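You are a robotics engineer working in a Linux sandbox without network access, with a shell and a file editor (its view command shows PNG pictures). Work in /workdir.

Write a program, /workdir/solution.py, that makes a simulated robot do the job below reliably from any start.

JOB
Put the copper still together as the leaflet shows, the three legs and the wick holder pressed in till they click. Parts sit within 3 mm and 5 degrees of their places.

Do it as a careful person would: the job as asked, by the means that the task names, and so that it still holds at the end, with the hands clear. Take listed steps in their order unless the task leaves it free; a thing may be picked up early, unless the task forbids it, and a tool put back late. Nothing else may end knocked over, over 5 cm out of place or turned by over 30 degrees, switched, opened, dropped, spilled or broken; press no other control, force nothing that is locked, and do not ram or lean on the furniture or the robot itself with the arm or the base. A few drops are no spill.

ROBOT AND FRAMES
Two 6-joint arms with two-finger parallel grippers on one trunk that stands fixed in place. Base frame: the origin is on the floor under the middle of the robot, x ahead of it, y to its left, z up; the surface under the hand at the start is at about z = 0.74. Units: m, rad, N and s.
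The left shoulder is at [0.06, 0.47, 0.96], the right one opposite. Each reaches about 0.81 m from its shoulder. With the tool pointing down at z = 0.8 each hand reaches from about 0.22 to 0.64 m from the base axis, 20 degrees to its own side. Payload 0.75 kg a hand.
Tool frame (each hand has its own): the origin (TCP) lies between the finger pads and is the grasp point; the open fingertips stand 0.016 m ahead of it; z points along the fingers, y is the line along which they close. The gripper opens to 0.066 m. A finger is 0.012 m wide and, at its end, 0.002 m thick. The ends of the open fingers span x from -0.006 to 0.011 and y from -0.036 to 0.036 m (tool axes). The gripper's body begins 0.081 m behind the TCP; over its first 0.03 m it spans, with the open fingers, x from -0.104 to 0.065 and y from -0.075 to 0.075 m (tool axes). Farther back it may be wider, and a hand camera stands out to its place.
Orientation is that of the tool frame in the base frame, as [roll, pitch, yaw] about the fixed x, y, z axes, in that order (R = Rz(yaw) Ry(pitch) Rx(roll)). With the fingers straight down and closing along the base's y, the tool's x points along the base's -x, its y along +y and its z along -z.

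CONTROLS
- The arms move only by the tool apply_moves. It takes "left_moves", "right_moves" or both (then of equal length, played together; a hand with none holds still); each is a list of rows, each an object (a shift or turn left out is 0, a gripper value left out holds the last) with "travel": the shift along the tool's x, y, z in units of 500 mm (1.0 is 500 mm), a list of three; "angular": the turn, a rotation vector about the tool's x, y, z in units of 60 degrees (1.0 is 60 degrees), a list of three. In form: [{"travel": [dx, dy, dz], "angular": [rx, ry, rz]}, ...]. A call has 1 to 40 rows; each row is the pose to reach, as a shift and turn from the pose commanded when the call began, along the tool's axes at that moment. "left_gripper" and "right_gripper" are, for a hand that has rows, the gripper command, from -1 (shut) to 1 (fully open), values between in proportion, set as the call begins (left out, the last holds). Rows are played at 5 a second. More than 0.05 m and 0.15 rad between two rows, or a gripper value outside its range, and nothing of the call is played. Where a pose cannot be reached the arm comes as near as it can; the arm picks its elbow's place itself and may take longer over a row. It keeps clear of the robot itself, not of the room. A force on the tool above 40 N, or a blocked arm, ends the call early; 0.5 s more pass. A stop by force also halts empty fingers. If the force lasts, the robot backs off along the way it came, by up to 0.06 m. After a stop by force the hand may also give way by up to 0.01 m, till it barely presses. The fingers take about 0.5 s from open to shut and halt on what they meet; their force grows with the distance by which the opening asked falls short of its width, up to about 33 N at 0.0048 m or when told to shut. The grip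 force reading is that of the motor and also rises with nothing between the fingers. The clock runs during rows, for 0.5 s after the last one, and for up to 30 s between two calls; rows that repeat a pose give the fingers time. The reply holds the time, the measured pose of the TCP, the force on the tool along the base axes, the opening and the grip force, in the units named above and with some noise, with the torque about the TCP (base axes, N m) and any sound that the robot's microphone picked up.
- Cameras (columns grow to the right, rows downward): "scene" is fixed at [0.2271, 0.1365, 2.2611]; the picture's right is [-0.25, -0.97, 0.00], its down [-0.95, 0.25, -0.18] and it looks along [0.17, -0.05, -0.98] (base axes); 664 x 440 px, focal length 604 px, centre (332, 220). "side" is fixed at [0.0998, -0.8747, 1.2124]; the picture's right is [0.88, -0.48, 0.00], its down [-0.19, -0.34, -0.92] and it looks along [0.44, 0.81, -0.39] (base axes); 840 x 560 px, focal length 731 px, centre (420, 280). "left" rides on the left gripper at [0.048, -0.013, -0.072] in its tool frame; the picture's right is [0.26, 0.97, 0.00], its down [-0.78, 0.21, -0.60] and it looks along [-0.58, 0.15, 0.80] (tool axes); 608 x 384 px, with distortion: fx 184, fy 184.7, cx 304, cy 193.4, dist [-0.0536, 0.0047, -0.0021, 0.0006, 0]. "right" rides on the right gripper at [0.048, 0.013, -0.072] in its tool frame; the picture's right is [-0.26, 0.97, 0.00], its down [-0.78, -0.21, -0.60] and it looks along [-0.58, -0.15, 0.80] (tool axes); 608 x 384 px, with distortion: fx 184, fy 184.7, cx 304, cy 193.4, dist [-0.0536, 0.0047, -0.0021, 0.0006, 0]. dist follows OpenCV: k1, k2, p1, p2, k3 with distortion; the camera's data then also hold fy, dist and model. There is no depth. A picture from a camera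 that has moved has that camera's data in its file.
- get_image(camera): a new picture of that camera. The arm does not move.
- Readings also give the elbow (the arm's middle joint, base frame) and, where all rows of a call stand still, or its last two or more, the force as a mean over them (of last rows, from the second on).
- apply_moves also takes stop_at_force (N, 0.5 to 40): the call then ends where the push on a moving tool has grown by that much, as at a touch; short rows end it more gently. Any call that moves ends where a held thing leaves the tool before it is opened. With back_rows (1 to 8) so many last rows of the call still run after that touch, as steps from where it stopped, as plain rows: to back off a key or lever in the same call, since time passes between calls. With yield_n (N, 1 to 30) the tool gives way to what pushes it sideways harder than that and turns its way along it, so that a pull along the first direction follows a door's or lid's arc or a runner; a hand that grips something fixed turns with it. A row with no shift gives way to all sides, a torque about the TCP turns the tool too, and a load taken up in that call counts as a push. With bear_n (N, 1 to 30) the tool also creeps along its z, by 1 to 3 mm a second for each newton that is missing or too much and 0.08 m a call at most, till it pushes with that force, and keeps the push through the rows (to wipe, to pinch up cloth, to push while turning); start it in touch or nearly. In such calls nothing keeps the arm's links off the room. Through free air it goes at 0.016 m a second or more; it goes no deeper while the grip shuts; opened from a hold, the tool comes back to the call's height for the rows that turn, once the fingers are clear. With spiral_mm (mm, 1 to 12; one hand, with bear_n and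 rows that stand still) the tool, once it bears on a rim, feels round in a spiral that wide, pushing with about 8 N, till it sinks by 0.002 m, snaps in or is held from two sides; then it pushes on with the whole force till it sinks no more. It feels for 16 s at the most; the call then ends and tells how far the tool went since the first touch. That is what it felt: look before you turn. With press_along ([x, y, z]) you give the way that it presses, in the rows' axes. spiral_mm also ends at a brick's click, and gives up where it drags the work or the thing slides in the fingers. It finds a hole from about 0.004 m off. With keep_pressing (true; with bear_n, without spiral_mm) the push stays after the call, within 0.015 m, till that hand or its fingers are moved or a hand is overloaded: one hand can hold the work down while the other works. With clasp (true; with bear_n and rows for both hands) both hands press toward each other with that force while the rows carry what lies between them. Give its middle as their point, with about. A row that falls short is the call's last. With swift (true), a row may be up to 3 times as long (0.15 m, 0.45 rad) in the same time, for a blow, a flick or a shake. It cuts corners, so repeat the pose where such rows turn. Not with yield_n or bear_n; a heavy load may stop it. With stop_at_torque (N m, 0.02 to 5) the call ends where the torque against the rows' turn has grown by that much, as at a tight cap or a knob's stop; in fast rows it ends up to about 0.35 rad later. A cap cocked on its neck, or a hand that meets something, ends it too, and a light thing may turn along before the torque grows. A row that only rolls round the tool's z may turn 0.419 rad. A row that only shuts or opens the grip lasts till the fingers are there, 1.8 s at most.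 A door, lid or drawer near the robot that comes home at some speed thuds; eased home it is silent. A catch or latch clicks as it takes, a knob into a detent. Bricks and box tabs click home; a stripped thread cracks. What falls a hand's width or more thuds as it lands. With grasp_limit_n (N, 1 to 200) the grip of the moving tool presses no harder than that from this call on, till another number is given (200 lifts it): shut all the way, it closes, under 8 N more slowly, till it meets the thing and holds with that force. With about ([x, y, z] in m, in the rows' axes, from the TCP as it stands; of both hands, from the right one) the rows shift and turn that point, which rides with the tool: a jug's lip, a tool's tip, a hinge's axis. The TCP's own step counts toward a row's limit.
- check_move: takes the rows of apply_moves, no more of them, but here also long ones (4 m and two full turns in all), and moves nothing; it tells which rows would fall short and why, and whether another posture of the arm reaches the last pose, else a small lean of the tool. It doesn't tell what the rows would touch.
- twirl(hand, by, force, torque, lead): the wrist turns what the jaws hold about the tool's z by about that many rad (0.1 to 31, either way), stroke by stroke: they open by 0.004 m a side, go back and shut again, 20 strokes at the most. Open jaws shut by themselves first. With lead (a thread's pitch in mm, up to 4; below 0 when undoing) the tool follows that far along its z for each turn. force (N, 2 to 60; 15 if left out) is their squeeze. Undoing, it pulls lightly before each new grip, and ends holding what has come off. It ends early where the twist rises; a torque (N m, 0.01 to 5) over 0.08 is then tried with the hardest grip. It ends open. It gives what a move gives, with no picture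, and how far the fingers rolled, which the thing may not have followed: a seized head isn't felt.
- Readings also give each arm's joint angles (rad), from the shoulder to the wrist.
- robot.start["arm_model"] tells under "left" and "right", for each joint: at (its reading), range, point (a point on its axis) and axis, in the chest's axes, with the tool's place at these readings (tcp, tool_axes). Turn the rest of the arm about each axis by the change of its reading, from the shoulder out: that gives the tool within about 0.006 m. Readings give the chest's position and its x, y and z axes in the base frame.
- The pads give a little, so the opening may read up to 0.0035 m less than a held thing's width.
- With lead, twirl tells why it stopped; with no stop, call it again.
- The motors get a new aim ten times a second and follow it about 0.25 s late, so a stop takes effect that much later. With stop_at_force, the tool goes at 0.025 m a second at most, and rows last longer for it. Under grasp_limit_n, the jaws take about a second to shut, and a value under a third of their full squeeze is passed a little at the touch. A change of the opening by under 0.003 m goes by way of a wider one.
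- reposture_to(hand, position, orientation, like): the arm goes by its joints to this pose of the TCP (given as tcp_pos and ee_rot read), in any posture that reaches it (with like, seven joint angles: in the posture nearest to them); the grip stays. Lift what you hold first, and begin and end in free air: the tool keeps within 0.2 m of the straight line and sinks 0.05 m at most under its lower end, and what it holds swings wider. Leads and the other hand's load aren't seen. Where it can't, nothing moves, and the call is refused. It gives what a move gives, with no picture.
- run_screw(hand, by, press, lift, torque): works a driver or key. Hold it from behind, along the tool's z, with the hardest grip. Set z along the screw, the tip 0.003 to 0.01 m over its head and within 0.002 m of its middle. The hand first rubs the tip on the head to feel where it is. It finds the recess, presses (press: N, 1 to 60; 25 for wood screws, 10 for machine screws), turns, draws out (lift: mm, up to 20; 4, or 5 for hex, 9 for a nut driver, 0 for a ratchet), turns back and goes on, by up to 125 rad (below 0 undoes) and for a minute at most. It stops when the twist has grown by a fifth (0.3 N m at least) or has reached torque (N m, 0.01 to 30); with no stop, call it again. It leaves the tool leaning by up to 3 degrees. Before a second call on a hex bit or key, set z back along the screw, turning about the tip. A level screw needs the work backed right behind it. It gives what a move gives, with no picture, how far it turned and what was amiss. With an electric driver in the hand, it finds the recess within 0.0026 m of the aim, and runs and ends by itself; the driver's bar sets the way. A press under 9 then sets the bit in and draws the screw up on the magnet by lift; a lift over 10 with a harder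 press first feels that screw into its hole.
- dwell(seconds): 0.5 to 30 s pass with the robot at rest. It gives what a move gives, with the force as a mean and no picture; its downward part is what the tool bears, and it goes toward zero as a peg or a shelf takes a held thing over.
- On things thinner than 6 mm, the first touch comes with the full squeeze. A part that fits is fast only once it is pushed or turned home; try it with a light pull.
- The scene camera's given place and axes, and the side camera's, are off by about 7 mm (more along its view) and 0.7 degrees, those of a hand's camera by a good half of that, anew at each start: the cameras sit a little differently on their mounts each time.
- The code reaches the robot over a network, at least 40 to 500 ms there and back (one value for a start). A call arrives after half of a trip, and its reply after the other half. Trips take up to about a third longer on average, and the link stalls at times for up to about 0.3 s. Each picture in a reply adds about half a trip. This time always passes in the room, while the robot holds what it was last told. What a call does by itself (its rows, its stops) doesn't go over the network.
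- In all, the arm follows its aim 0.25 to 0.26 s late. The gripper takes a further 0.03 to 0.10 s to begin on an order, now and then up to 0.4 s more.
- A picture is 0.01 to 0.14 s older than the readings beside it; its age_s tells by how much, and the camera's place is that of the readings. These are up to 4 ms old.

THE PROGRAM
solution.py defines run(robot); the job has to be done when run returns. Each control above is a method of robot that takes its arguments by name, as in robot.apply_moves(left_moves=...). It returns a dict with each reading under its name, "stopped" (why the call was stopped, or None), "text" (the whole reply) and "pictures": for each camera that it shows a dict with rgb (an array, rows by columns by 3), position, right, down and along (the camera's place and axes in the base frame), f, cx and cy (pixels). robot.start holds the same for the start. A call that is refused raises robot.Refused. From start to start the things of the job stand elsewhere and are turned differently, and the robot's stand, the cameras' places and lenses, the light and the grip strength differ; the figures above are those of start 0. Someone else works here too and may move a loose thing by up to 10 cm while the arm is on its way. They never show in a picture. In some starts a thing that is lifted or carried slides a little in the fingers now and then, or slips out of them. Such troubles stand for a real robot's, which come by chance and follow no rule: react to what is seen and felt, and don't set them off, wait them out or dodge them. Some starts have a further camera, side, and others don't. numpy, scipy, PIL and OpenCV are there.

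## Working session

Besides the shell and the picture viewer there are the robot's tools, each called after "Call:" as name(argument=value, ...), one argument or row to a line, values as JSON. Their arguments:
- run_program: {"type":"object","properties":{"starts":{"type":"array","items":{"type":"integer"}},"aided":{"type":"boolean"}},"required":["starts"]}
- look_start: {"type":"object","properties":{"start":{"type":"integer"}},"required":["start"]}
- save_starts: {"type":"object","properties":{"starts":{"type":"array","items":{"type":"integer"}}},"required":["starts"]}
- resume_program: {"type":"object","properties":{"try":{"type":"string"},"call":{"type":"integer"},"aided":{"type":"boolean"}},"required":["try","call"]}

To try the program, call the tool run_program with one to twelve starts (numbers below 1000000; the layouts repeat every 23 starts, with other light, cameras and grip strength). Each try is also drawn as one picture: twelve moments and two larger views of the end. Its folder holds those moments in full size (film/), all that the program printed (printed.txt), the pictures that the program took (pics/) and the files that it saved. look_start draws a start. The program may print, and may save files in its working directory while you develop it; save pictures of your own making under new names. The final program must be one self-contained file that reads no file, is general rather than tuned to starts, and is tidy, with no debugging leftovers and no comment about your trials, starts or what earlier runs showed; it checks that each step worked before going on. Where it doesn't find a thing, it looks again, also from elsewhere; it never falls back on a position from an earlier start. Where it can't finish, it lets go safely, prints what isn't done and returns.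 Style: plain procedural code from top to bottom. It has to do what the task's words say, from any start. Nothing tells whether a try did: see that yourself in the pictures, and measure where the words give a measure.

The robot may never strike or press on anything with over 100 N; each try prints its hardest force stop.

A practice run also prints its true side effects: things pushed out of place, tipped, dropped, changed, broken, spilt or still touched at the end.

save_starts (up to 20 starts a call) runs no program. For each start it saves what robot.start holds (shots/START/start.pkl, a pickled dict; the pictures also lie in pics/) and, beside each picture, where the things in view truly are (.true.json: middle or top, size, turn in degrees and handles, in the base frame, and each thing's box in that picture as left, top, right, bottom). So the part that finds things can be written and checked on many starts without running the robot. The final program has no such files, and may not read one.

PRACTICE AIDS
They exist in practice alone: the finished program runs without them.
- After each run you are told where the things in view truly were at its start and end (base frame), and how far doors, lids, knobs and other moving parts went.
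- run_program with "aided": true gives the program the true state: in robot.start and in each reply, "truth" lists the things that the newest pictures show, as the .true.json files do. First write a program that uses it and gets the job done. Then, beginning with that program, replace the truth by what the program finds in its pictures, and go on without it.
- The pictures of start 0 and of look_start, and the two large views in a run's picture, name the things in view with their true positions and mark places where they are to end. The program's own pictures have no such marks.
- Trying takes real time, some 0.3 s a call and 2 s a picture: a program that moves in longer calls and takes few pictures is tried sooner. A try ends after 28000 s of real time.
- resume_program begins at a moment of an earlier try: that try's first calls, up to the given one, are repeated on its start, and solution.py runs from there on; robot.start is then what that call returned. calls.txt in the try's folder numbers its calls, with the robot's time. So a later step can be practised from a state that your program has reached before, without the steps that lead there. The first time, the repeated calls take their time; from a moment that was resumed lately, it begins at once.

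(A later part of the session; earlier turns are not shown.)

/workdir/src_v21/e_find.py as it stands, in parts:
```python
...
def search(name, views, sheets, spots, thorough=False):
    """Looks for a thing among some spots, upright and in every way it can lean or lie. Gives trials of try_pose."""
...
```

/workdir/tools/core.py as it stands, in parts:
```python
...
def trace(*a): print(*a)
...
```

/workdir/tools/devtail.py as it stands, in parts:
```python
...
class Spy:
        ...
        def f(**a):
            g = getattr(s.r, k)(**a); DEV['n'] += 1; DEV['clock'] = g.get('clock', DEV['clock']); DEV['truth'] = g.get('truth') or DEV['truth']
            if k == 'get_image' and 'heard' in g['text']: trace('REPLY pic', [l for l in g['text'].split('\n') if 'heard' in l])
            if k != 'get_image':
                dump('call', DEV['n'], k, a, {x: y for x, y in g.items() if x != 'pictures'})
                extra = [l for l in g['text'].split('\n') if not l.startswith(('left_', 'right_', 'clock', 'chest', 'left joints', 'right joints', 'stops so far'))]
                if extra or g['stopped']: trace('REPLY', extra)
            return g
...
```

```bash
cd /workdir; cat tools/v.py; cat tools/tr.sh; grep -n "" runs/024_start122/trace.txt | cut -c1-170 | grep -v "down\|REPLY" | sed -n 20,200p
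```

```text
# v.py RUN[:name[:size_mm]] pics...  (a-b ranges; negative = before fit)
from core import *
a=sys.argv[1].split(':');R=readlog(a[0]);ims=[];lab=[]
ids=[j for x in sys.argv[2:] for j in (range(int(x.split('-')[0]),int(x.split('-')[1])+1) if '-' in x[1:] else [int(x)])]
for i in ids:
    v=atpic(R,abs(i),i>0);lab.append(f"{i} {v['eye'][0]}")
    ims.append(drawn(v) if len(a)<2 else drawn(v,scale=400,box=(centre(a[1]),float(a[2] if len(a)>2 else 130)*MM)))
mont(ims,(3 if len(ims)>4 else 2) if len(a)<2 else 4,'v/a.png',608 if len(a)<2 else 400,lab)
#!/bin/bash
# tr.sh RUN [grep pattern] : filtered trace
d=$(ls -d /workdir/runs/*$1 | tail -1); grep -E "${2:-.}" $d/trace.txt | sed 's/  */ /g; s/\[ /[/g; s/ \]/]/g; s/\.0*\([] ]\)/\1/g' | cut -c1-${3:-170} | uniq
20:[34 p16 83s] recognise funnel 63 0.54
21:[34 p16 83s] recognise thermometer 48 0.62
22:[34 p16 83s] recognise wick holder 15 0.34
23:[34 p16 83s] examine wick holder 24.78 [650.8 237.9 759.2] 15
24:[40 p19 130s] recognise wick holder 36 0.53
25:[40 p19 130s] examine third leg 19.34 [599.7 303.5 749.7] 15
26:[46 p22 150s] recognise third leg 23 0.57
27:[46 p22 150s] STEP burner
28:[46 p22 150s] plan burner left -3.04 False
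29:[54 p23 167s] pick burner 0.59 [23.8  1.7 49.5  2.8  2.  -6.3]
30:[56 p24 170s] pick burner 0.57 [10.4 -0.8 20.4 -0.1  1.9  3.7]
31:[58 p25 172s] wider burner 0.46 0.46 -0.27
32:[58 p25 172s] pick burner 0.46 [-1.3 -0.4 -0.1 -2.4 -5.8 -1.8]
33:[60 p25 176s] shut 46.5 33.3
34:[62 p26 178s] lifted 46.5 0.51 [-0.3  0.1 -0.4 -4.7 -7.   2.2]
35:[66 p28 188s] check 0.49 0.73 0.73 [ 1.   1.2 19.5 32.2  4.4  0. ]
36:[69 p30 192s] check 0.5 0.72 0.72 [ 0.7  0.5 10.4 -2.2  3.5 -0. ]
41:[75 p32 199s] check 0.47 0.72 0.72 [  0.7  -0.9   3.7 -14.9 -16.4  -0. ]
42:[76 p32 201s] push 5 [2.1, -2.5, 6.8] [ 0.3 35.7  9.7 -0.2  9.6  1.6]
43:[78 p34 201s] check 0.45 0.7 0.7 [  0.1  -0.1   1.7 -40.4 -33.6   0. ]
44:[81 p36 203s] check 0.5 0.73 0.73 [  1.7   0.5  11.9  -9.1 -10.6   0. ]
45:[84 p38 205s] check 0.51 0.74 0.74 [ 0.   0.2 10.  -5.7  0.2 -0. ]
49:[89 p40 210s] check 0.47 0.73 0.73 [ 0.6 -0.7  3.8 -1.3 -2.9  0. ]
50:[90 p40 213s] push 5 [-3.1, 2.8, 5.2] [ -0.8  36.5   4.3   3.7  10.2 -10.6]
51:[92 p42 213s] check 0.46 0.73 0.73 [-0.8  0.7  0.3  3.1  0.9  0. ]
52:[97 p44 219s] check 0.55 0.75 0.75 [-0.9  0.8  0.3  9.4  6.1  0. ]
53:[97 p44 219s] PLACED burner 1.25 0.34 0.64 [-65.8  -4.9  17.1] [-65.8  -4.9  17.1]
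54:[97 p44 219s] STEP wick holder
55:[97 p44 219s] plan wick holder left -inf False
56:[97 p44 219s] plan first leg left -8.66 [  0.    0.  100.   34.6  16.3  74.8]
57:[101 p45 240s] pick first leg 0.64 [10.9 -1.1 50.5 -5.2 17.8 -3.6]
58:[103 p46 243s] pick first leg 0.66 [ 2.6 -0.9 25.1  1.6 -6.7 -5.9]
59:[105 p47 245s] pick first leg 0.66 [-1.   0.5  0.9  3.1 -2.7  1. ]
60:[107 p47 248s] shut 14.6 32.7
61:[109 p48 250s] lifted 14.6 0.63 [-0.4  0.3  0.1 -7.6 10.8  1.3]
63:[121 p52 268s] STEP wick holder
64:[121 p52 268s] plan wick holder left -66.51 [ 38.3 -66.3 -64.3  31.3  -2.3  76. ]
65:[125 p53 305s] pick wick holder 0.55 [17.9  1.8 44.2  0.3 11.6  4.3]
66:[127 p54 307s] pick wick holder 0.6 [ 5.8  2.4 21.2 -2.1 -1.1 -9. ]
67:[129 p55 309s] pick wick holder 0.53 [-1.7  0.3 -0.8  3.1 -6.9 -5.3]
68:[131 p56 311s] pick wick holder 0.52 [-2.9 -1.2 -3.1 -1.  -7.3  2.1]
69:[133 p57 313s] pick wick holder 0.59 [ 0.2 -0.2  0.2  0.4  2.2  1.1]
70:[135 p57 316s] shut 22.4 32.9
71:[137 p57 319s] STEP wick holder
72:[137 p57 319s] plan wick holder left -68.0 [ 38.3 -66.3 -64.3  31.3  -2.3  76. ]
73:[140 p58 352s] wider wick holder 0.19 0.23 0.26
74:[140 p58 352s] pick wick holder 0.19 [19.   1.2 46.9  1.4  2.5  4.1]
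75:[140 p58 352s] review wick holder 2
76:[142 p59 356s] wider wick holder 0.18 0.21 0.7
77:[144 p60 362s] wider wick holder 0.06 0.16 1.15
78:[147 p61 373s] examine wick holder 3.46 [671.2 253.6 740.1] 1
79:[153 p64 389s] recognise wick holder 36 0.52
80:[153 p64 389s] STEP wick holder
81:[153 p64 389s] plan wick holder left -inf False
82:[153 p64 389s] plan third leg left -8.49 [  0.    0.  100.   31.8  -3.3  74. ]
83:[157 p65 412s] pick third leg 0.67 [ -3.9   3.9  36.3 -22.2 -15.8  -0.2]
84:[159 p66 414s] pick third leg 0.68 [ 0.4 -0.5 25.5 -0.9  3.9  1. ]
85:[161 p67 417s] pick third leg 0.64 [-0.5 -0.3 -0.2  1.8  2.7  0.9]
86:[163 p67 420s] shut 14.4 32.9
87:[165 p68 422s] lifted 14.4 0.6 [-0.6  0.4 -0.1 15.8  4.7 -0. ]
89:[177 p72 443s] STEP wick holder
90:[177 p72 443s] plan wick holder left -71.45 [-66.3 -38.3 -64.3  43.6   9.9  76. ]
91:[181 p73 483s] pick wick holder 0.54 [-27.5  -2.8  38.6  22.7  -9.9   5.7]
92:[183 p74 485s] pick wick holder 0.55 [-14.8  -0.7  18.6   1.1   0.5   0.1]
93:[185 p75 488s] pick wick holder 0.54 [-2.1  0.1 -1.4  3.5 -5.2  5.3]
94:[187 p76 489s] pick wick holder 0.52 [-1.1  1.3 -0.7 -4.8 -1.8 -0.2]
95:[189 p77 491s] pick wick holder 0.52 [-0.5  0.1 -0.3 -1.4 -0.  -1.1]
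96:[191 p77 494s] shut 22.5 32.8
97:[193 p78 496s] lifted 22.5 0.52 [ 0.1  0.3  0.2 -8.4  2.3  2.2]
101:[207 p82 519s] STEP wick holder
102:[207 p82 519s] plan wick holder left -14.64 [  0.  100.    0.   45.5  21.2  76. ]
103:[210 p83 553s] pick wick holder 0.53 [-5.2  3.7 59.1 -4.4  0.9 -6.7]
104:[212 p84 556s] pick wick holder 0.49 [-1.9 -1.5 16.2  5.3 -0.9 -3.3]
105:[214 p85 558s] pick wick holder 0.51 [ 0.3  0.1 -1.6  3.6 -2.4 -0.9]
106:[216 p85 561s] shut 22.2 32.6
107:[218 p86 564s] lifted 22.2 0.48 [ -0.8   0.2  -0.2  14.4  -8.3 -14.3]
108:[220 p87 571s] wider wick holder 0.4 0.41 0.29
110:[230 p90 585s] STEP wick holder
111:[230 p90 585s] plan wick holder left -6.08 False
112:[233 p91 595s] pick wick holder 0.4 [-31.2  -0.7  42.    0.6   0.4  -6.9]
113:[235 p92 598s] pick wick holder 0.42 [-15.2  -0.4  20.6   1.4  15.9  -3.3]
114:[237 p93 600s] pick wick holder 0.38 [-1.3 -0.5 -0.6  0.5 -1.3  2.6]
115:[239 p93 603s] shut 22.3 32.9
116:[241 p94 606s] lifted 22.3 0.43 [-0.3  0.   0.2 -4.8 -2.   6.8]
117:[245 p96 618s] check 0.39 0.53 0.67 [ 1.5  2.  25.9  7.1  7.3  0. ]
118:[248 p98 622s] check 0.45 0.48 0.64 [ 0.5 -0.1 12.7  7.5 -3.   0. ]
122:[253 p100 628s] wider burner 0.21 0.31 8.71
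123:[253 p100 628s] check 0.41 0.21 0.63 [ 1.4 -1.6  6.8 -2.8 -2.2  0. ]
124:[256 p102 631s] wider burner 0.18 0.2 2.43
125:[256 p102 631s] check 0.38 0.18 0.63 [ 1.4 -0.6  9.   4.7  3.3  0. ]
126:[257 p102 635s] no room to place
127:[260 p103 643s] wider wick holder 0.31 0.33 0.32
128:[262 p104 646s] wider wick holder 0.09 0.16 2.92
129:[264 p105 650s] wider wick holder 0.07 0.16 4.26
133:[272 p106 661s] wider wick holder 0.1 0.12 0.12
134:[272 p106 661s] review pot 3
135:[274 p107 666s] wider pot 0.2 0.6 17.5
136:[274 p107 666s] review burner 6
137:[277 p108 677s] wider burner 0.08 0.09 1.18
138:[279 p109 682s] wider burner 0.11 0.12 0.34
139:[282 p110 694s] examine burner 7.11 [224.4 102.8 764.3] 1
140:[288 p113 710s] recognise burner -1 0.31
141:[288 p113 710s] examine burner 4.84 [234.2 164.8 776.7] 1
142:[294 p116 724s] recognise burner 1 0.38
143:[294 p116 724s] recognise burner -5 0.32
144:[294 p116 724s] examine burner 2.02 [387.8   1.  746.1] 1
145:[300 p119 748s] recognise burner 8 0.25
146:[300 p119 748s] recognise burner 8 0.24
147:[313 p125 795s] examine burner 13.47 [384.4   4.4 763.8] 7
148:[319 p128 810s] recognise burner 36 0.53
149:[319 p128 810s] review wick holder 3
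150:[321 p129 814s] wider wick holder 0.07 0.09 -0.2
151:[323 p130 819s] wider wick holder 0.11 0.1 0.73
152:[325 p131 826s] examine wick holder 2.64 [433.4 -61.  760.4] 1
153:[331 p134 844s] recognise wick holder 28 0.44
154:[331 p134 844s] STEP burner
155:[331 p134 844s] plan burner right -6.8 False
156:[335 p135 856s] pick burner 0.64 [31.7  0.8 42.5 -0.7 -9.9 -5. ]
157:[337 p136 858s] pick burner 0.57 [15.  -1.9 19.3 -1.7  3.5  0.5]
158:[339 p137 860s] pick burner 0.52 [ 2.1 -1.3  1.3  2.4  4.9  1.2]
159:[341 p138 862s] pick burner 0.52 [ 0.5 -0.2  0.6 -2.7  0.1 -0.4]
160:[343 p138 865s] shut 21.2 32.8
161:[345 p139 868s] lifted 21.2 0.56 [-0.4 -0.1  0.   5.6 -2.7  7.2]
162:[349 p141 881s] check 0.52 0.7 0.7 [ 2.6  1.3 23.5  1.1 -1.4 -0. ]
163:[352 p143 884s] check 0.52 0.68 0.68 [ 1.1 -0.1 13.8 -5.9 -1.1 -0. ]
167:[357 p145 890s] check 0.48 0.7 0.7 [ 0.3 -0.4 -0.1 -4.1 -2.7  0. ]
168:[362 p147 896s] check 0.52 0.69 0.69 [ 0.5 -0.3 -0.3  2.4 -0.6  0. ]
169:[362 p147 896s] PLACED burner 0.55 -0.27 0.14 [-65.5  -4.   16.5] [-65.5  -4.   16.5]
170:[362 p147 896s] STEP wick holder
171:[362 p147 896s] plan wick holder right -14.13 [-38.9  67.4  62.7  39.  -31.5  75.2]
172:[366 p148 938s] pick wick holder 0.44 [ 0.9 -2.  49.4 -5.8 -4.  -8.1]
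173:[368 p149 942s] pick wick holder 0.42 [-1.   0.4 24.3  1.2 -4.1 -3.9]
174:[370 p150 944s] pick wick holder 0.45 [-1.8  1.4 -0.3 -1.2 -1.2  6.2]
175:[372 p151 946s] pick wick holder 0.46 [-1.3  0.8 -0.5  1.6  0.  -1.7]
176:[374 p151 949s] shut 5.5 33.0
177:[376 p152 951s] wider wick holder 0.26 0.23 -0.65
178:[376 p152 951s] lifted 5.5 0.26 [-0.3  0.1  0.  -0.   2.4 -5.6]
179:[378 p153 960s] wider wick holder 0.31 0.34 0.5
180:[380 p154 963s] wider wick holder 0.29 0.28 -0.34
181:[382 p155 966s] wider wick holder 0.29 0.29 0.0
185:[390 p156 978s] wider wick holder 0.15 0.18 1.45
186:[390 p156 978s] review wick holder 2
187:[392 p157 985s] wider wick holder 0.11 0.63 13.91
188:[392 p157 985s] STEP wick holder
189:[392 p157 985s] plan wick holder right -4.66 False
190:[396 p158 995s] pick wick holder 0.55 [-21.5  -0.8  47.1  10.1   7.3  -3.3]
191:[398 p159 998s] pick wick holder 0.58 [ -8.5  -0.6  21.    4.6   2.4 -10.4]
192:[400 p160 1000s] pick wick holder 0.54 [ 0.6 -0.9 -1.5  2.1 -3.7 -0.9]
193:[402 p160 1003s] shut 22.3 32.7
194:[404 p161 1006s] lifted 22.3 0.55 [ 0.2 -0.3 -0.3 -3.9  3.7  1.8]
195:[408 p163 1018s] check 0.5 0.54 0.72 [-1.1  5.4 22.6 -4.7  0.8 -0. ]
196:[411 p165 1021s] check 0.48 0.5 0.7 [-1.1  1.9 11.3  1.9  3.9  0. ]
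197:[414 p167 1023s] check 0.49 0.49 0.7 [-1.   0.7 11.2  0.7  4.6  0. ]
201:[419 p169 1029s] wider burner 0.27 0.3 2.65
202:[419 p169 1029s] check 0.5 0.27 0.69 [ 0.3 -2.2  6.5 -7.7 -1.8  0. ]
203:[422 p171 1032s] wider burner 0.29 0.32 3.66
204:[422 p171 1032s] check 0.5 0.29 0.69 [-0.3  1.7  7.8  8.3  3.2  0. ]
205:[425 p173 1035s] wider burner 0.16 0.17 1.26
206:[425 p173 1035s] check 0.56 0.16 0.65 [  1.6  -4.   16.1 -17.2  -3.4  -0. ]
207:[428 p175 1038s] wider burner 0.18 0.18 -0.04
208:[428 p175 1038s] check 0.52 0.18 0.67 [ 0.4 -0.6 13.  -4.8  1.1 -0. ]
210:[433 p177 1047s] wider wick holder 0.2 0.53 11.68
211:[435 p178 1051s] wider wick holder 0.16 0.49 11.87
213:[440 p179 1059s] review burner 3
214:[442 p180 1064s] wider burner 0.08 0.1 0.82
215:[444 p181 1069s] wider burner 0.1 0.12 0.14
216:[447 p182 1085s] examine burner 6.92 [224.6 102.8 764.3] 1
217:[453 p185 1100s] recognise burner -4 0.29
218:[453 p185 1100s] examine burner 4.3 [237.2 164.5 776.9] 1
219:[459 p188 1112s] recognise burner -9 0.21
220:[474 p195 1152s] examine burner 25.15 [406.9 -33.3 739.1] 8
221:[480 p198 1170s] recognise burner 30 0.59
222:[480 p198 1170s] STEP burner
223:[480 p198 1170s] plan burner right -2.94 False
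224:[484 p199 1186s] pick burner 0.64 [19.3 -0.2 42.9  3.   0.4 -1.2]
225:[486 p200 1188s] pick burner 0.64 [10.8 -0.4 22.1  0.9 -1.3 -2.2]
226:[488 p201 1191s] pick burner 0.64 [ 1.1 -0.2 -0.   0.6  1.7  2.3]
227:[490 p201 1194s] shut 46.8 33.2
228:[492 p202 1196s] wider burner 0.5 0.5 0.17
229:[492 p202 1196s] lifted 46.8 0.5 [-0.3  0.  -0.2 -3.6 -4.7  1.7]
230:[496 p204 1209s] wider burner 0.47 0.47 -0.87
```

```bash
cd /workdir; export OPENBLAS_NUM_THREADS=1; python3 tools/v.py 024_start122:burner:130 95-102 && cp v/a.png v/b.png; python3 tools/v.py 024_start122:burner:130 162-173; sed -n 117,125p runs/024_start122/trace.txt | cut -c1-220;  sed -n 195,213p runs/024_start122/trace.txt | cut -c1-220
```

```text
[245 p96 618s] check 0.39 0.53 0.67 [ 1.5  2.  25.9  7.1  7.3  0. ]
[248 p98 622s] check 0.45 0.48 0.64 [ 0.5 -0.1 12.7  7.5 -3.   0. ]
[249 p98 625s] down [ 0.1 -0.2  7.2  3.1  1.3 -0. ] [  3.3  24.1   4.6 -14.6   1.7  17.1] [-6.8, 4.6, 4.2]
[250 p98 626s] down [ 1.2 -1.2  6.4 -5.3 -1.1  0. ] [ 2.7 31.   2.9 -6.7 -1.7 16.8] [-6.8, 6.9, 7.9]
[251 p98 628s] down [ 2.2 -1.5  6.5 -7.5 -7.9  0. ] [-0.3 29.  10.9 -3.6 -5.5  7.5] [-0.3, 2.1, 6.0]
[253 p100 628s] wider burner 0.21 0.31 8.71
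[253 p100 628s] check 0.41 0.21 0.63 [ 1.4 -1.6  6.8 -2.8 -2.2  0. ]
[256 p102 631s] wider burner 0.18 0.2 2.43
[256 p102 631s] check 0.38 0.18 0.63 [ 1.4 -0.6  9.   4.7  3.3  0. ]
[408 p163 1018s] check 0.5 0.54 0.72 [-1.1  5.4 22.6 -4.7  0.8 -0. ]
[411 p165 1021s] check 0.48 0.5 0.7 [-1.1  1.9 11.3  1.9  3.9  0. ]
[414 p167 1023s] check 0.49 0.49 0.7 [-1.   0.7 11.2  0.7  4.6  0. ]
[415 p167 1026s] down [ 0.5 -2.5  7.5 -5.  -1.2  0. ] [ -0.3  19.5  16.3   3.  -11.9  -1.5] [-9.5, -10.5, 5.1]
[416 p167 1027s] down [  1.   -5.6   7.2 -17.7  -4.   -0. ] [ 1.2 20.8 26.9 -0.8 -5.3  2.3] [6.0, 5.0, 10.8]
[417 p167 1029s] down [  0.6  -3.2   6.9 -16.3  -1.8   0. ] [  0.5 -13.9   8.4   5.2   2.6  -4.9] [11.6, 12.0, -1.0]
[419 p169 1029s] wider burner 0.27 0.3 2.65
[419 p169 1029s] check 0.5 0.27 0.69 [ 0.3 -2.2  6.5 -7.7 -1.8  0. ]
[422 p171 1032s] wider burner 0.29 0.32 3.66
[422 p171 1032s] check 0.5 0.29 0.69 [-0.3  1.7  7.8  8.3  3.2  0. ]
[425 p173 1035s] wider burner 0.16 0.17 1.26
[425 p173 1035s] check 0.56 0.16 0.65 [  1.6  -4.   16.1 -17.2  -3.4  -0. ]
[428 p175 1038s] wider burner 0.18 0.18 -0.04
[428 p175 1038s] check 0.52 0.18 0.67 [ 0.4 -0.6 13.  -4.8  1.1 -0. ]
[432 p176 1047s] REPLY ['heard: snap']
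[433 p177 1047s] wider wick holder 0.2 0.53 11.68
[435 p178 1051s] wider wick holder 0.16 0.49 11.87
[436 p178 1054s] REPLY ['stopped in row 6 (right hand): the force on the tool passed its limit at 49 N (the readings are from after the stop); the commanded pose is now the measured one']
[440 p179 1059s] review burner 3
```

View /workdir/v/b.png

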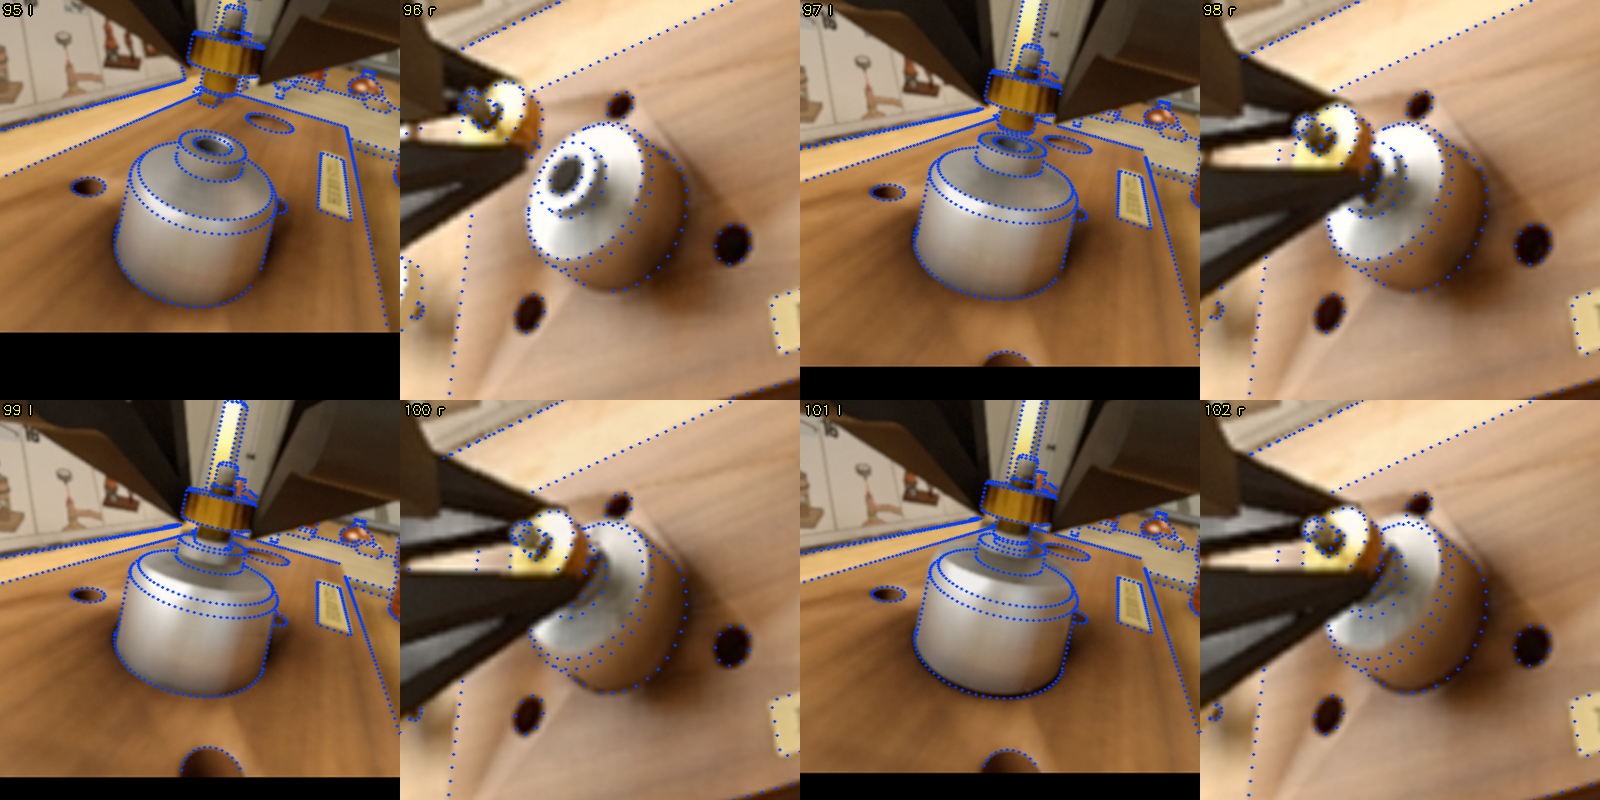

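View /workdir/v/a.png

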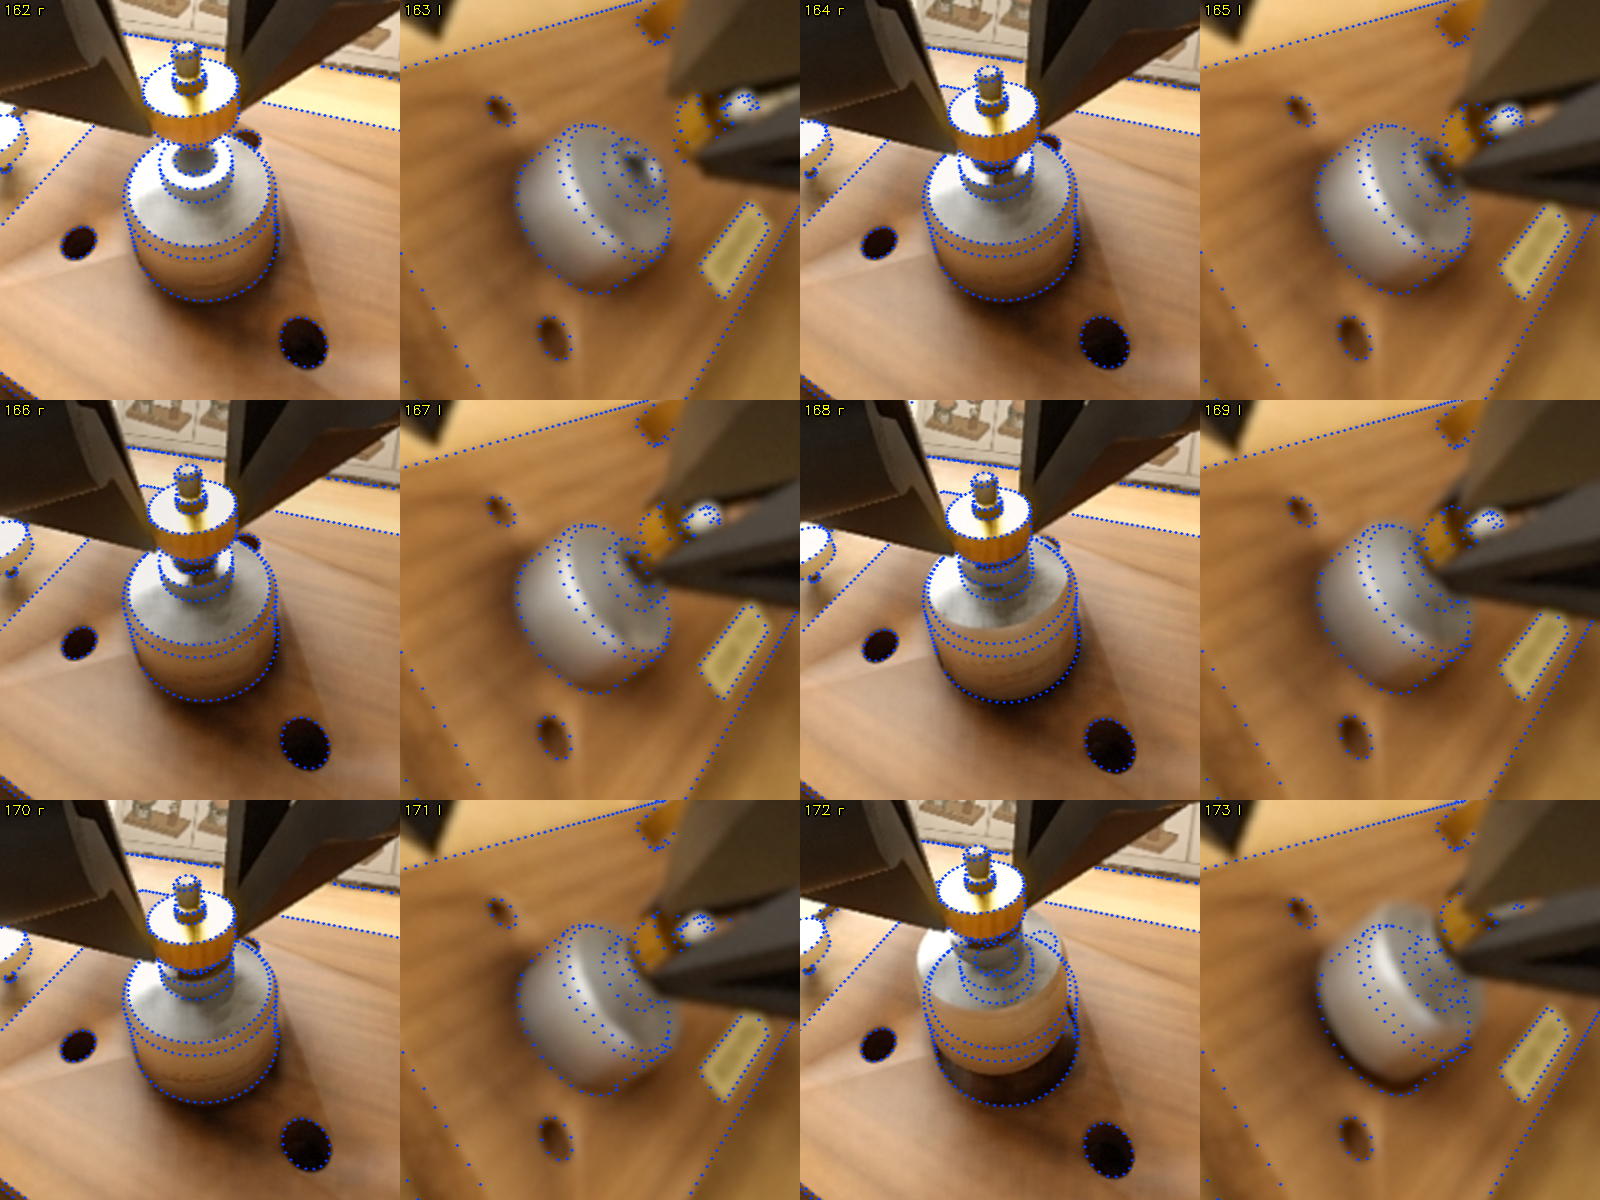

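```bash
cd /workdir; cat > tools/w1.py <<'EOF'
import glob,re,sys
name=sys.argv[1]
for d in sorted(glob.glob('/workdir/runs/0[12]*_start*')):
    if int(d.split('/')[-1][:3])<19: continue
    try: L=open(d+'/trace.txt').read().split('\n')
    except: continue
    on=False;out=[]
    for l in L:
        if ' STEP ' in l: on=name in l; 
        if not on: continue
        m=re.search(r'\] (down|check|push|REPLY|PLACED)(.*)',l)
        if not m: continue
        k,r=m.groups()
        if k=='down':
            v=re.findall(r'-?\d+\.?\d*',r)
            if len(v)>3: out.append('d%.1f/%.1f'%(float(v[2]),(float(v[0])**2+float(v[1])**2)**.5))
        elif k=='check':
            v=re.findall(r'-?\d+\.?\d*',r)
            out.append('C%.1f/%.1f(%s)'%(float(v[5]),(float(v[3])**2+float(v[4])**2)**.5,v[1][1:]))
        elif k=='push': out.append('P'+r.split()[0])
        elif k=='REPLY': out.append('SNAP' if 'snap' in r else 'R')
        else: out.append('|')
    print(d.split('/')[-1],' '.join(out[-26:]))
EOF
python3 tools/w1.py "wick holder" | cut -c1-330
```

```text
019_start48 C25.4/2.4(.6) C13.3/1.4(.56) C11.8/0.2(.56) d6.6/0.0 d5.6/0.8 d5.8/2.2 C5.5/0.5(.47) P6 C3.3/0.1(.56) SNAP P10 C0.4/0.5(.52) C0.2/0.2(.57) |
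019_start53 d1.4/0.5 d1.3/1.5 d1.2/1.7 d-1.3/2.3 d-0.2/2.1 d0.1/2.4 d0.4/1.8 d0.9/1.6 d0.9/1.8 C24.8/2.6(.55) C12.3/0.8(.52) d6.7/0.0 d6.5/2.2 d6.0/2.6 C5.6/0.5(.44) P6 C3.2/1.1(.41) SNAP P10 C0.1/0.2(.52) C0.2/0.1(.58) |
019_start56 
019_start59 d2.3/1.7 d2.2/1.8 d2.2/1.8 C30.5/1.9(.42) C11.2/2.3(.43) C14.8/1.3(.4) d10.5/1.4 d7.8/2.2 d6.0/2.1 d4.4/1.4 C4.0/0.7(.44) P6 C2.7/0.6(.45) SNAP P10 C0.1/0.3(.49) C0.2/0.4(.47) |
019_start60 C25.6/3.1(.55) C15.8/1.8(.54) C14.1/1.8(.56) C14.1/0.4(.52) d7.6/1.0 d6.0/0.9 d6.4/2.2 C6.2/0.6(.45) SNAP P6 C0.6/0.9(.53) C0.9/0.6(.56) |
019_start62 C25.8/1.8(.56) C11.3/0.3(.56) d6.5/0.1 d4.3/0.8 d4.3/2.2 SNAP d1.0/0.7 C1.1/0.3(.58) C0.6/0.4(.52) |
019_start65 C32.3/3.0(.56) C21.1/0.8(.55) C13.2/0.4(.51) d7.4/0.6 d5.4/0.3 d4.6/0.9 C4.5/0.6(.49) P6 C2.2/0.1(.5) SNAP P10 C0.6/0.4(.49) C0.0/0.2(.56) |
019_start66 C26.6/2.7(.5) C13.5/3.5(.49) C13.0/0.8(.5) d7.2/0.4 d5.5/0.1 d4.1/0.2 C4.2/0.2(.48) P6 C3.4/0.2(.48) SNAP P10 C0.0/0.0(.51) C0.2/0.2(.49) |
020_start56 d2.3/1.0 d2.2/1.5 d2.1/3.1 C32.1/2.1(.57) C19.0/0.8(.55) d12.3/1.2 d6.8/0.8 d6.0/2.5 d5.9/3.0 C5.6/2.8(.25) C7.1/0.4(.23) d4.5/0.7 d4.5/0.8 d5.2/2.4 C4.9/1.5(.33) P6 C2.8/0.3(.51) SNAP P10 C1.3/0.9(.44) C0.4/0.5(.56) |
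020_start69 C22.3/2.9(.53) C16.5/2.7(.52) C13.3/0.8(.51) d7.3/1.0 d4.4/1.1 d4.1/1.1 d4.0/1.4 C3.9/0.5(.54) P6 C3.1/0.4(.55) SNAP P10 C-0.2/0.2(.56) C0.0/0.1(.55) |
020_start70 d5.3/3.1 d2.1/0.6 d2.0/0.4 d2.3/0.4 C27.0/0.9(.52) C13.4/0.9(.5) d10.4/1.4 d6.0/0.6 d6.2/1.2 d5.8/0.7 C5.5/0.2(.48) SNAP P6 C0.6/0.5(.48) C0.4/0.2(.54) |
020_start72 C25.8/3.3(.55) C12.5/1.4(.5) C14.7/2.6(.56) C13.5/0.6(.53) d6.9/0.7 d5.1/0.4 d4.2/0.7 C4.2/0.2(.5) P6 C1.6/0.1(.52) SNAP P10 C-0.2/0.1(.52) C0.1/0.2(.53) |
020_start75 C24.0/2.4(.52) C13.4/2.1(.51) C11.6/0.5(.54) d5.6/0.5 d3.6/0.9 d3.5/0.8 C3.4/0.6(.54) SNAP P6 C-0.3/0.6(.54) C-0.3/0.1(.49) |
020_start77 C24.0/2.1(.54) C13.0/0.5(.55) d8.7/1.9 d6.0/0.9 d5.1/0.9 d3.8/1.1 C3.7/0.4(.56) P6 C1.6/0.4(.56) SNAP P10 C-0.5/0.5(.55) C0.1/0.2(.56) |
020_start80 C49.6/3.5(.58) C16.8/5.2(.48) C6.9/0.3(.53) d2.9/0.9 SNAP d0.4/0.8 C0.2/0.5(.54) C0.1/0.4(.53) |
020_start84 C25.5/0.8(.56) C16.2/1.6(.56) C13.0/0.6(.57) d8.1/0.7 d5.6/0.5 d5.1/0.9 d4.7/0.8 C4.5/0.1(.59) P6 C3.5/0.1(.58) SNAP P10 C0.7/0.3(.56) C0.0/0.1(.59) |
021_start100 C25.8/2.0(.55) C13.1/1.6(.55) C12.9/1.2(.54) d6.9/0.9 d5.0/1.4 d3.2/1.1 C3.0/0.2(.54) SNAP P6 C0.7/0.3(.57) C0.6/0.2(.55) |
021_start85 C24.8/4.0(.59) C17.8/2.5(.56) C8.5/0.5(.5) d8.1/3.5 d5.5/3.2 d3.4/2.6 SNAP d1.8/0.9 C1.6/0.4(.43) C0.4/0.3(.56) |
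021_start86 C33.9/1.1(.54) C22.6/0.7(.56) C12.4/0.9(.56) d6.1/0.8 d3.5/3.3 d3.1/3.8 d3.0/3.8 C3.6/0.3(.59) P6 C3.4/0.3(.58) SNAP P10 C1.4/0.7(.58) C0.5/0.3(.51) |
021_start87 C19.5/1.7(.45) C13.6/1.4(.45) C12.7/3.4(.45) C13.6/1.3(.44) d9.0/1.4 d6.2/2.3 d5.5/2.4 d4.5/1.6 C4.4/0.9(.44) P6 C2.8/0.6(.46) SNAP P10 C-0.6/0.6(.46) C-0.1/0.1(.46) |
021_start88 C30.5/1.5(.51) C18.7/1.3(.5) C12.0/0.4(.48) d6.0/0.6 d6.3/2.9 d5.3/2.3 C5.1/1.5(.32) P6 C2.6/0.4(.48) SNAP P10 C0.4/0.6(.46) C0.4/0.1(.53) |
021_start89 
021_start90 C24.8/0.8(.5) C9.1/2.6(.47) C10.3/1.4(.48) d6.0/0.6 d4.3/0.6 d4.0/0.8 C4.1/0.7(.5) P6 C2.7/0.6(.48) SNAP P10 C-0.2/0.8(.48) C-0.0/0.1(.51) |
021_start91 C22.3/1.8(.59) C14.0/1.4(.59) C14.4/0.8(.59) d5.5/0.4 d4.9/2.1 d2.7/0.3 d2.6/0.4 d2.6/0.5 C2.4/0.1(.58) SNAP P6 C-0.1/0.1(.58) C0.1/0.1(.58) |
022_start92 C23.9/1.9(.49) C14.0/1.7(.5) C13.5/0.9(.52) d7.1/0.7 d5.1/1.7 d4.6/1.9 C4.5/0.1(.48) P6 C1.5/0.2(.52) SNAP P10 C-0.4/0.2(.5) C0.0/0.1(.5) |
022_start93 d2.0/2.0 d1.1/0.8 d1.3/0.6 d1.4/0.5 C27.1/1.8(.48) C12.4/3.7(.51) C12.8/0.9(.5) d7.4/0.7 d6.7/2.4 d6.5/2.3 C6.5/0.4(.49) P6 C3.3/0.8(.49) SNAP P10 C0.3/0.2(.49) C0.5/0.2(.53) |
022_start94 C27.7/2.8(.51) C17.1/1.4(.51) C15.0/0.5(.48) d8.5/1.3 d5.3/0.2 d4.1/1.0 d3.7/1.6 C3.9/0.2(.47) SNAP P6 C1.1/0.2(.47) C0.1/0.3(.48) |
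022_start95 C29.4/1.5(.51) C16.1/1.5(.51) C13.2/1.1(.5) d6.6/0.3 d4.0/1.1 d3.5/1.6 d3.4/1.6 C3.5/0.6(.51) SNAP P6 C0.8/0.4(.53) C0.3/0.2(.52) |
022_start96 C34.0/1.4(.61) C19.0/1.0(.57) d9.8/1.0 d5.8/0.4 d4.8/0.2 d4.4/0.4 C4.1/0.1(.6) P6 C3.0/0.2(.59) SNAP P10 C0.1/0.4(.52) C0.1/0.1(.57) |
022_start97 C22.0/2.2(.55) C11.1/1.3(.52) C12.0/0.4(.52) d7.3/0.6 d6.3/0.3 d6.3/1.2 C6.0/0.6(.49) SNAP P6 C0.6/0.3(.48) C0.1/0.4(.53) |
022_start98 C22.9/4.4(.53) C14.9/2.6(.51) C14.3/1.3(.51) d7.5/0.4 d5.3/0.9 d4.3/0.8 d4.2/0.8 C4.0/0.1(.53) P6 C3.2/0.1(.53) SNAP P10 C0.0/0.1(.51) C-0.1/0.2(.48) |
022_start99 d1.1/2.4 d1.0/2.6 d-0.5/1.9 d0.2/2.1 d0.5/2.3 d0.4/2.6 d0.4/2.8 d0.5/2.9 C27.4/0.4(.52) C16.5/1.6(.49) C13.9/1.4(.49) d7.0/0.1 d5.3/0.8 d4.8/1.6 C4.7/0.4(.45) SNAP P6 C0.4/0.3(.4) C0.4/0.1(.54) |
023_start101 C27.1/1.7(.43) C15.2/0.5(.45) d9.1/1.9 d6.0/1.0 d4.9/2.5 SNAP d0.2/0.8 C-0.2/0.4(.46) C-0.0/0.4(.42) |
023_start102 d1.2/1.2 d1.2/1.3 d1.1/1.6 C36.3/4.9(.57) C20.5/4.9(.56) C12.7/2.3(.53) C11.0/2.3(.53) C11.4/1.5(.54) d8.2/1.5 d6.7/1.8 d5.9/1.7 C5.7/0.1(.51) P6 C3.7/0.3(.49) SNAP P10 C1.0/0.1(.5) C0.1/0.5(.57) |
023_start103 C29.5/0.5(.5) C19.4/1.6(.49) C13.9/0.6(.48) d6.8/0.4 d4.9/1.5 SNAP d1.2/0.8 C0.7/0.6(.53) C0.4/0.4(.5) |
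023_start104 d2.8/0.9 d2.7/1.1 d2.6/1.7
023_start105 C26.9/2.4(.54) C13.0/1.1(.5) d8.1/0.7 d6.2/0.9 d4.4/1.9 C3.9/1.3(.48) P6 C2.6/0.7(.48) SNAP P10 C-0.2/0.8(.49) C0.2/0.1(.53) |
023_start106 C13.0/1.3(.47) C12.2/0.9(.47) d7.3/0.9 d6.8/2.6 d7.0/3.1 C6.8/2.6(.23) C10.1/0.8(.21) d3.9/3.5 d3.5/2.6 d1.3/1.9 d1.2/1.9 d0.7/1.7 C27.3/2.8(.54) C18.9/1.2(.46) d13.0/0.9 d7.2/0.4 d6.1/1.4 d4.9/2.2 C4.7/0.4(.45) P6 C1.5/0.8(.29) SNAP P10 C-0.0/0.6(.45) C0.2/0.1(.53) |
023_start107 R C28.6/1.3(.54) C15.3/1.1(.55) d12.3/2.0 d7.4/1.1 d4.2/0.9 d3.9/1.3 d3.7/1.4 C3.9/0.4(.57) P6 C3.6/0.2(.57) SNAP P10 C0.2/0.0(.55) C0.2/0.1(.55) |
023_start108 C25.6/1.8(.49) C17.3/2.0(.48) C10.1/1.3(.48) d6.3/0.4 d5.1/1.8 d3.4/2.0 C3.2/1.6(.3) SNAP P6 C0.7/0.1(.51) C0.2/0.4(.5) |
024_start109 C41.8/1.6(.56) C20.4/3.2(.55) C7.6/1.2(.55) d2.8/0.8 SNAP d0.2/0.8 C0.2/0.5(.57) C0.3/0.4(.59) |
024_start110 C22.7/2.0(.47) C13.6/2.5(.44) C10.7/1.1(.42) d6.8/0.5 d5.9/2.1 d5.7/2.5 C5.8/1.9(.31) P6 C3.2/0.1(.41) SNAP P10 C0.5/0.2(.44) C4.5/0.6(.31) | C29.3/1.9(.15) d27.0/3.1 d26.7/3.1 R
024_start111 C28.9/1.6(.54) C19.7/0.5(.51) d12.8/1.1 d7.2/0.3 d5.5/0.9 d4.5/0.9 C4.1/0.4(.43) P6 C2.4/0.1(.46) SNAP P10 C0.2/0.6(.45) C-0.3/0.4(.54) |
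024_start112 C27.3/1.7(.54) C13.0/1.5(.52) C13.2/0.4(.53) d7.0/0.7 d5.3/1.0 d4.5/1.3 C4.2/0.4(.52) P6 C3.0/0.3(.52) SNAP P10 C0.1/0.2(.51) C0.1/0.1(.49) |
024_start113 C20.4/3.0(.53) C12.1/0.6(.53) d7.1/0.3 d5.8/0.7 d4.7/0.4 C4.5/0.7(.52) P6 C3.9/0.7(.52) SNAP P10 C1.5/0.4(.52) C0.4/0.4(.51) |
024_start114 C24.6/2.5(.52) C12.7/1.1(.54) d6.8/0.4 d5.4/0.4 d5.2/1.2 C5.3/0.1(.52) SNAP P6 C0.1/0.2(.49) C0.2/0.2(.53) |
024_start122 d-0.6/0.5 C25.9/2.5(.53) C12.7/0.5(.48) d7.2/0.2 d6.4/1.7 d6.5/2.7 C6.8/2.1(.21) C9.0/1.5(.18) d1.0/0.1 d1.0/0.6 d0.9/0.6 d0.5/1.6 d0.6/1.3 d0.8/1.2 C22.6/5.5(.54) C11.3/2.2(.5) C11.2/1.2(.49) d7.5/2.5 d7.2/5.7 d6.9/3.3 C6.5/2.2(.27) C7.8/1.7(.29) C16.1/4.3(.16) C13.0/0.7(.18) SNAP R
024_start127 d-0.6/0.9 d-0.8/1.0 d-0.8/1.1 d-0.7/1.3 C23.9/2.2(.54) C13.4/2.1(.53) C13.4/1.6(.51) C13.1/1.6(.51) d9.8/2.3 d5.8/0.8 d6.4/2.6 d4.0/1.3 d3.7/1.2 d3.7/1.2 C3.8/0.2(.47) SNAP P6 C0.5/0.1(.51) C0.4/0.0(.53) |
```

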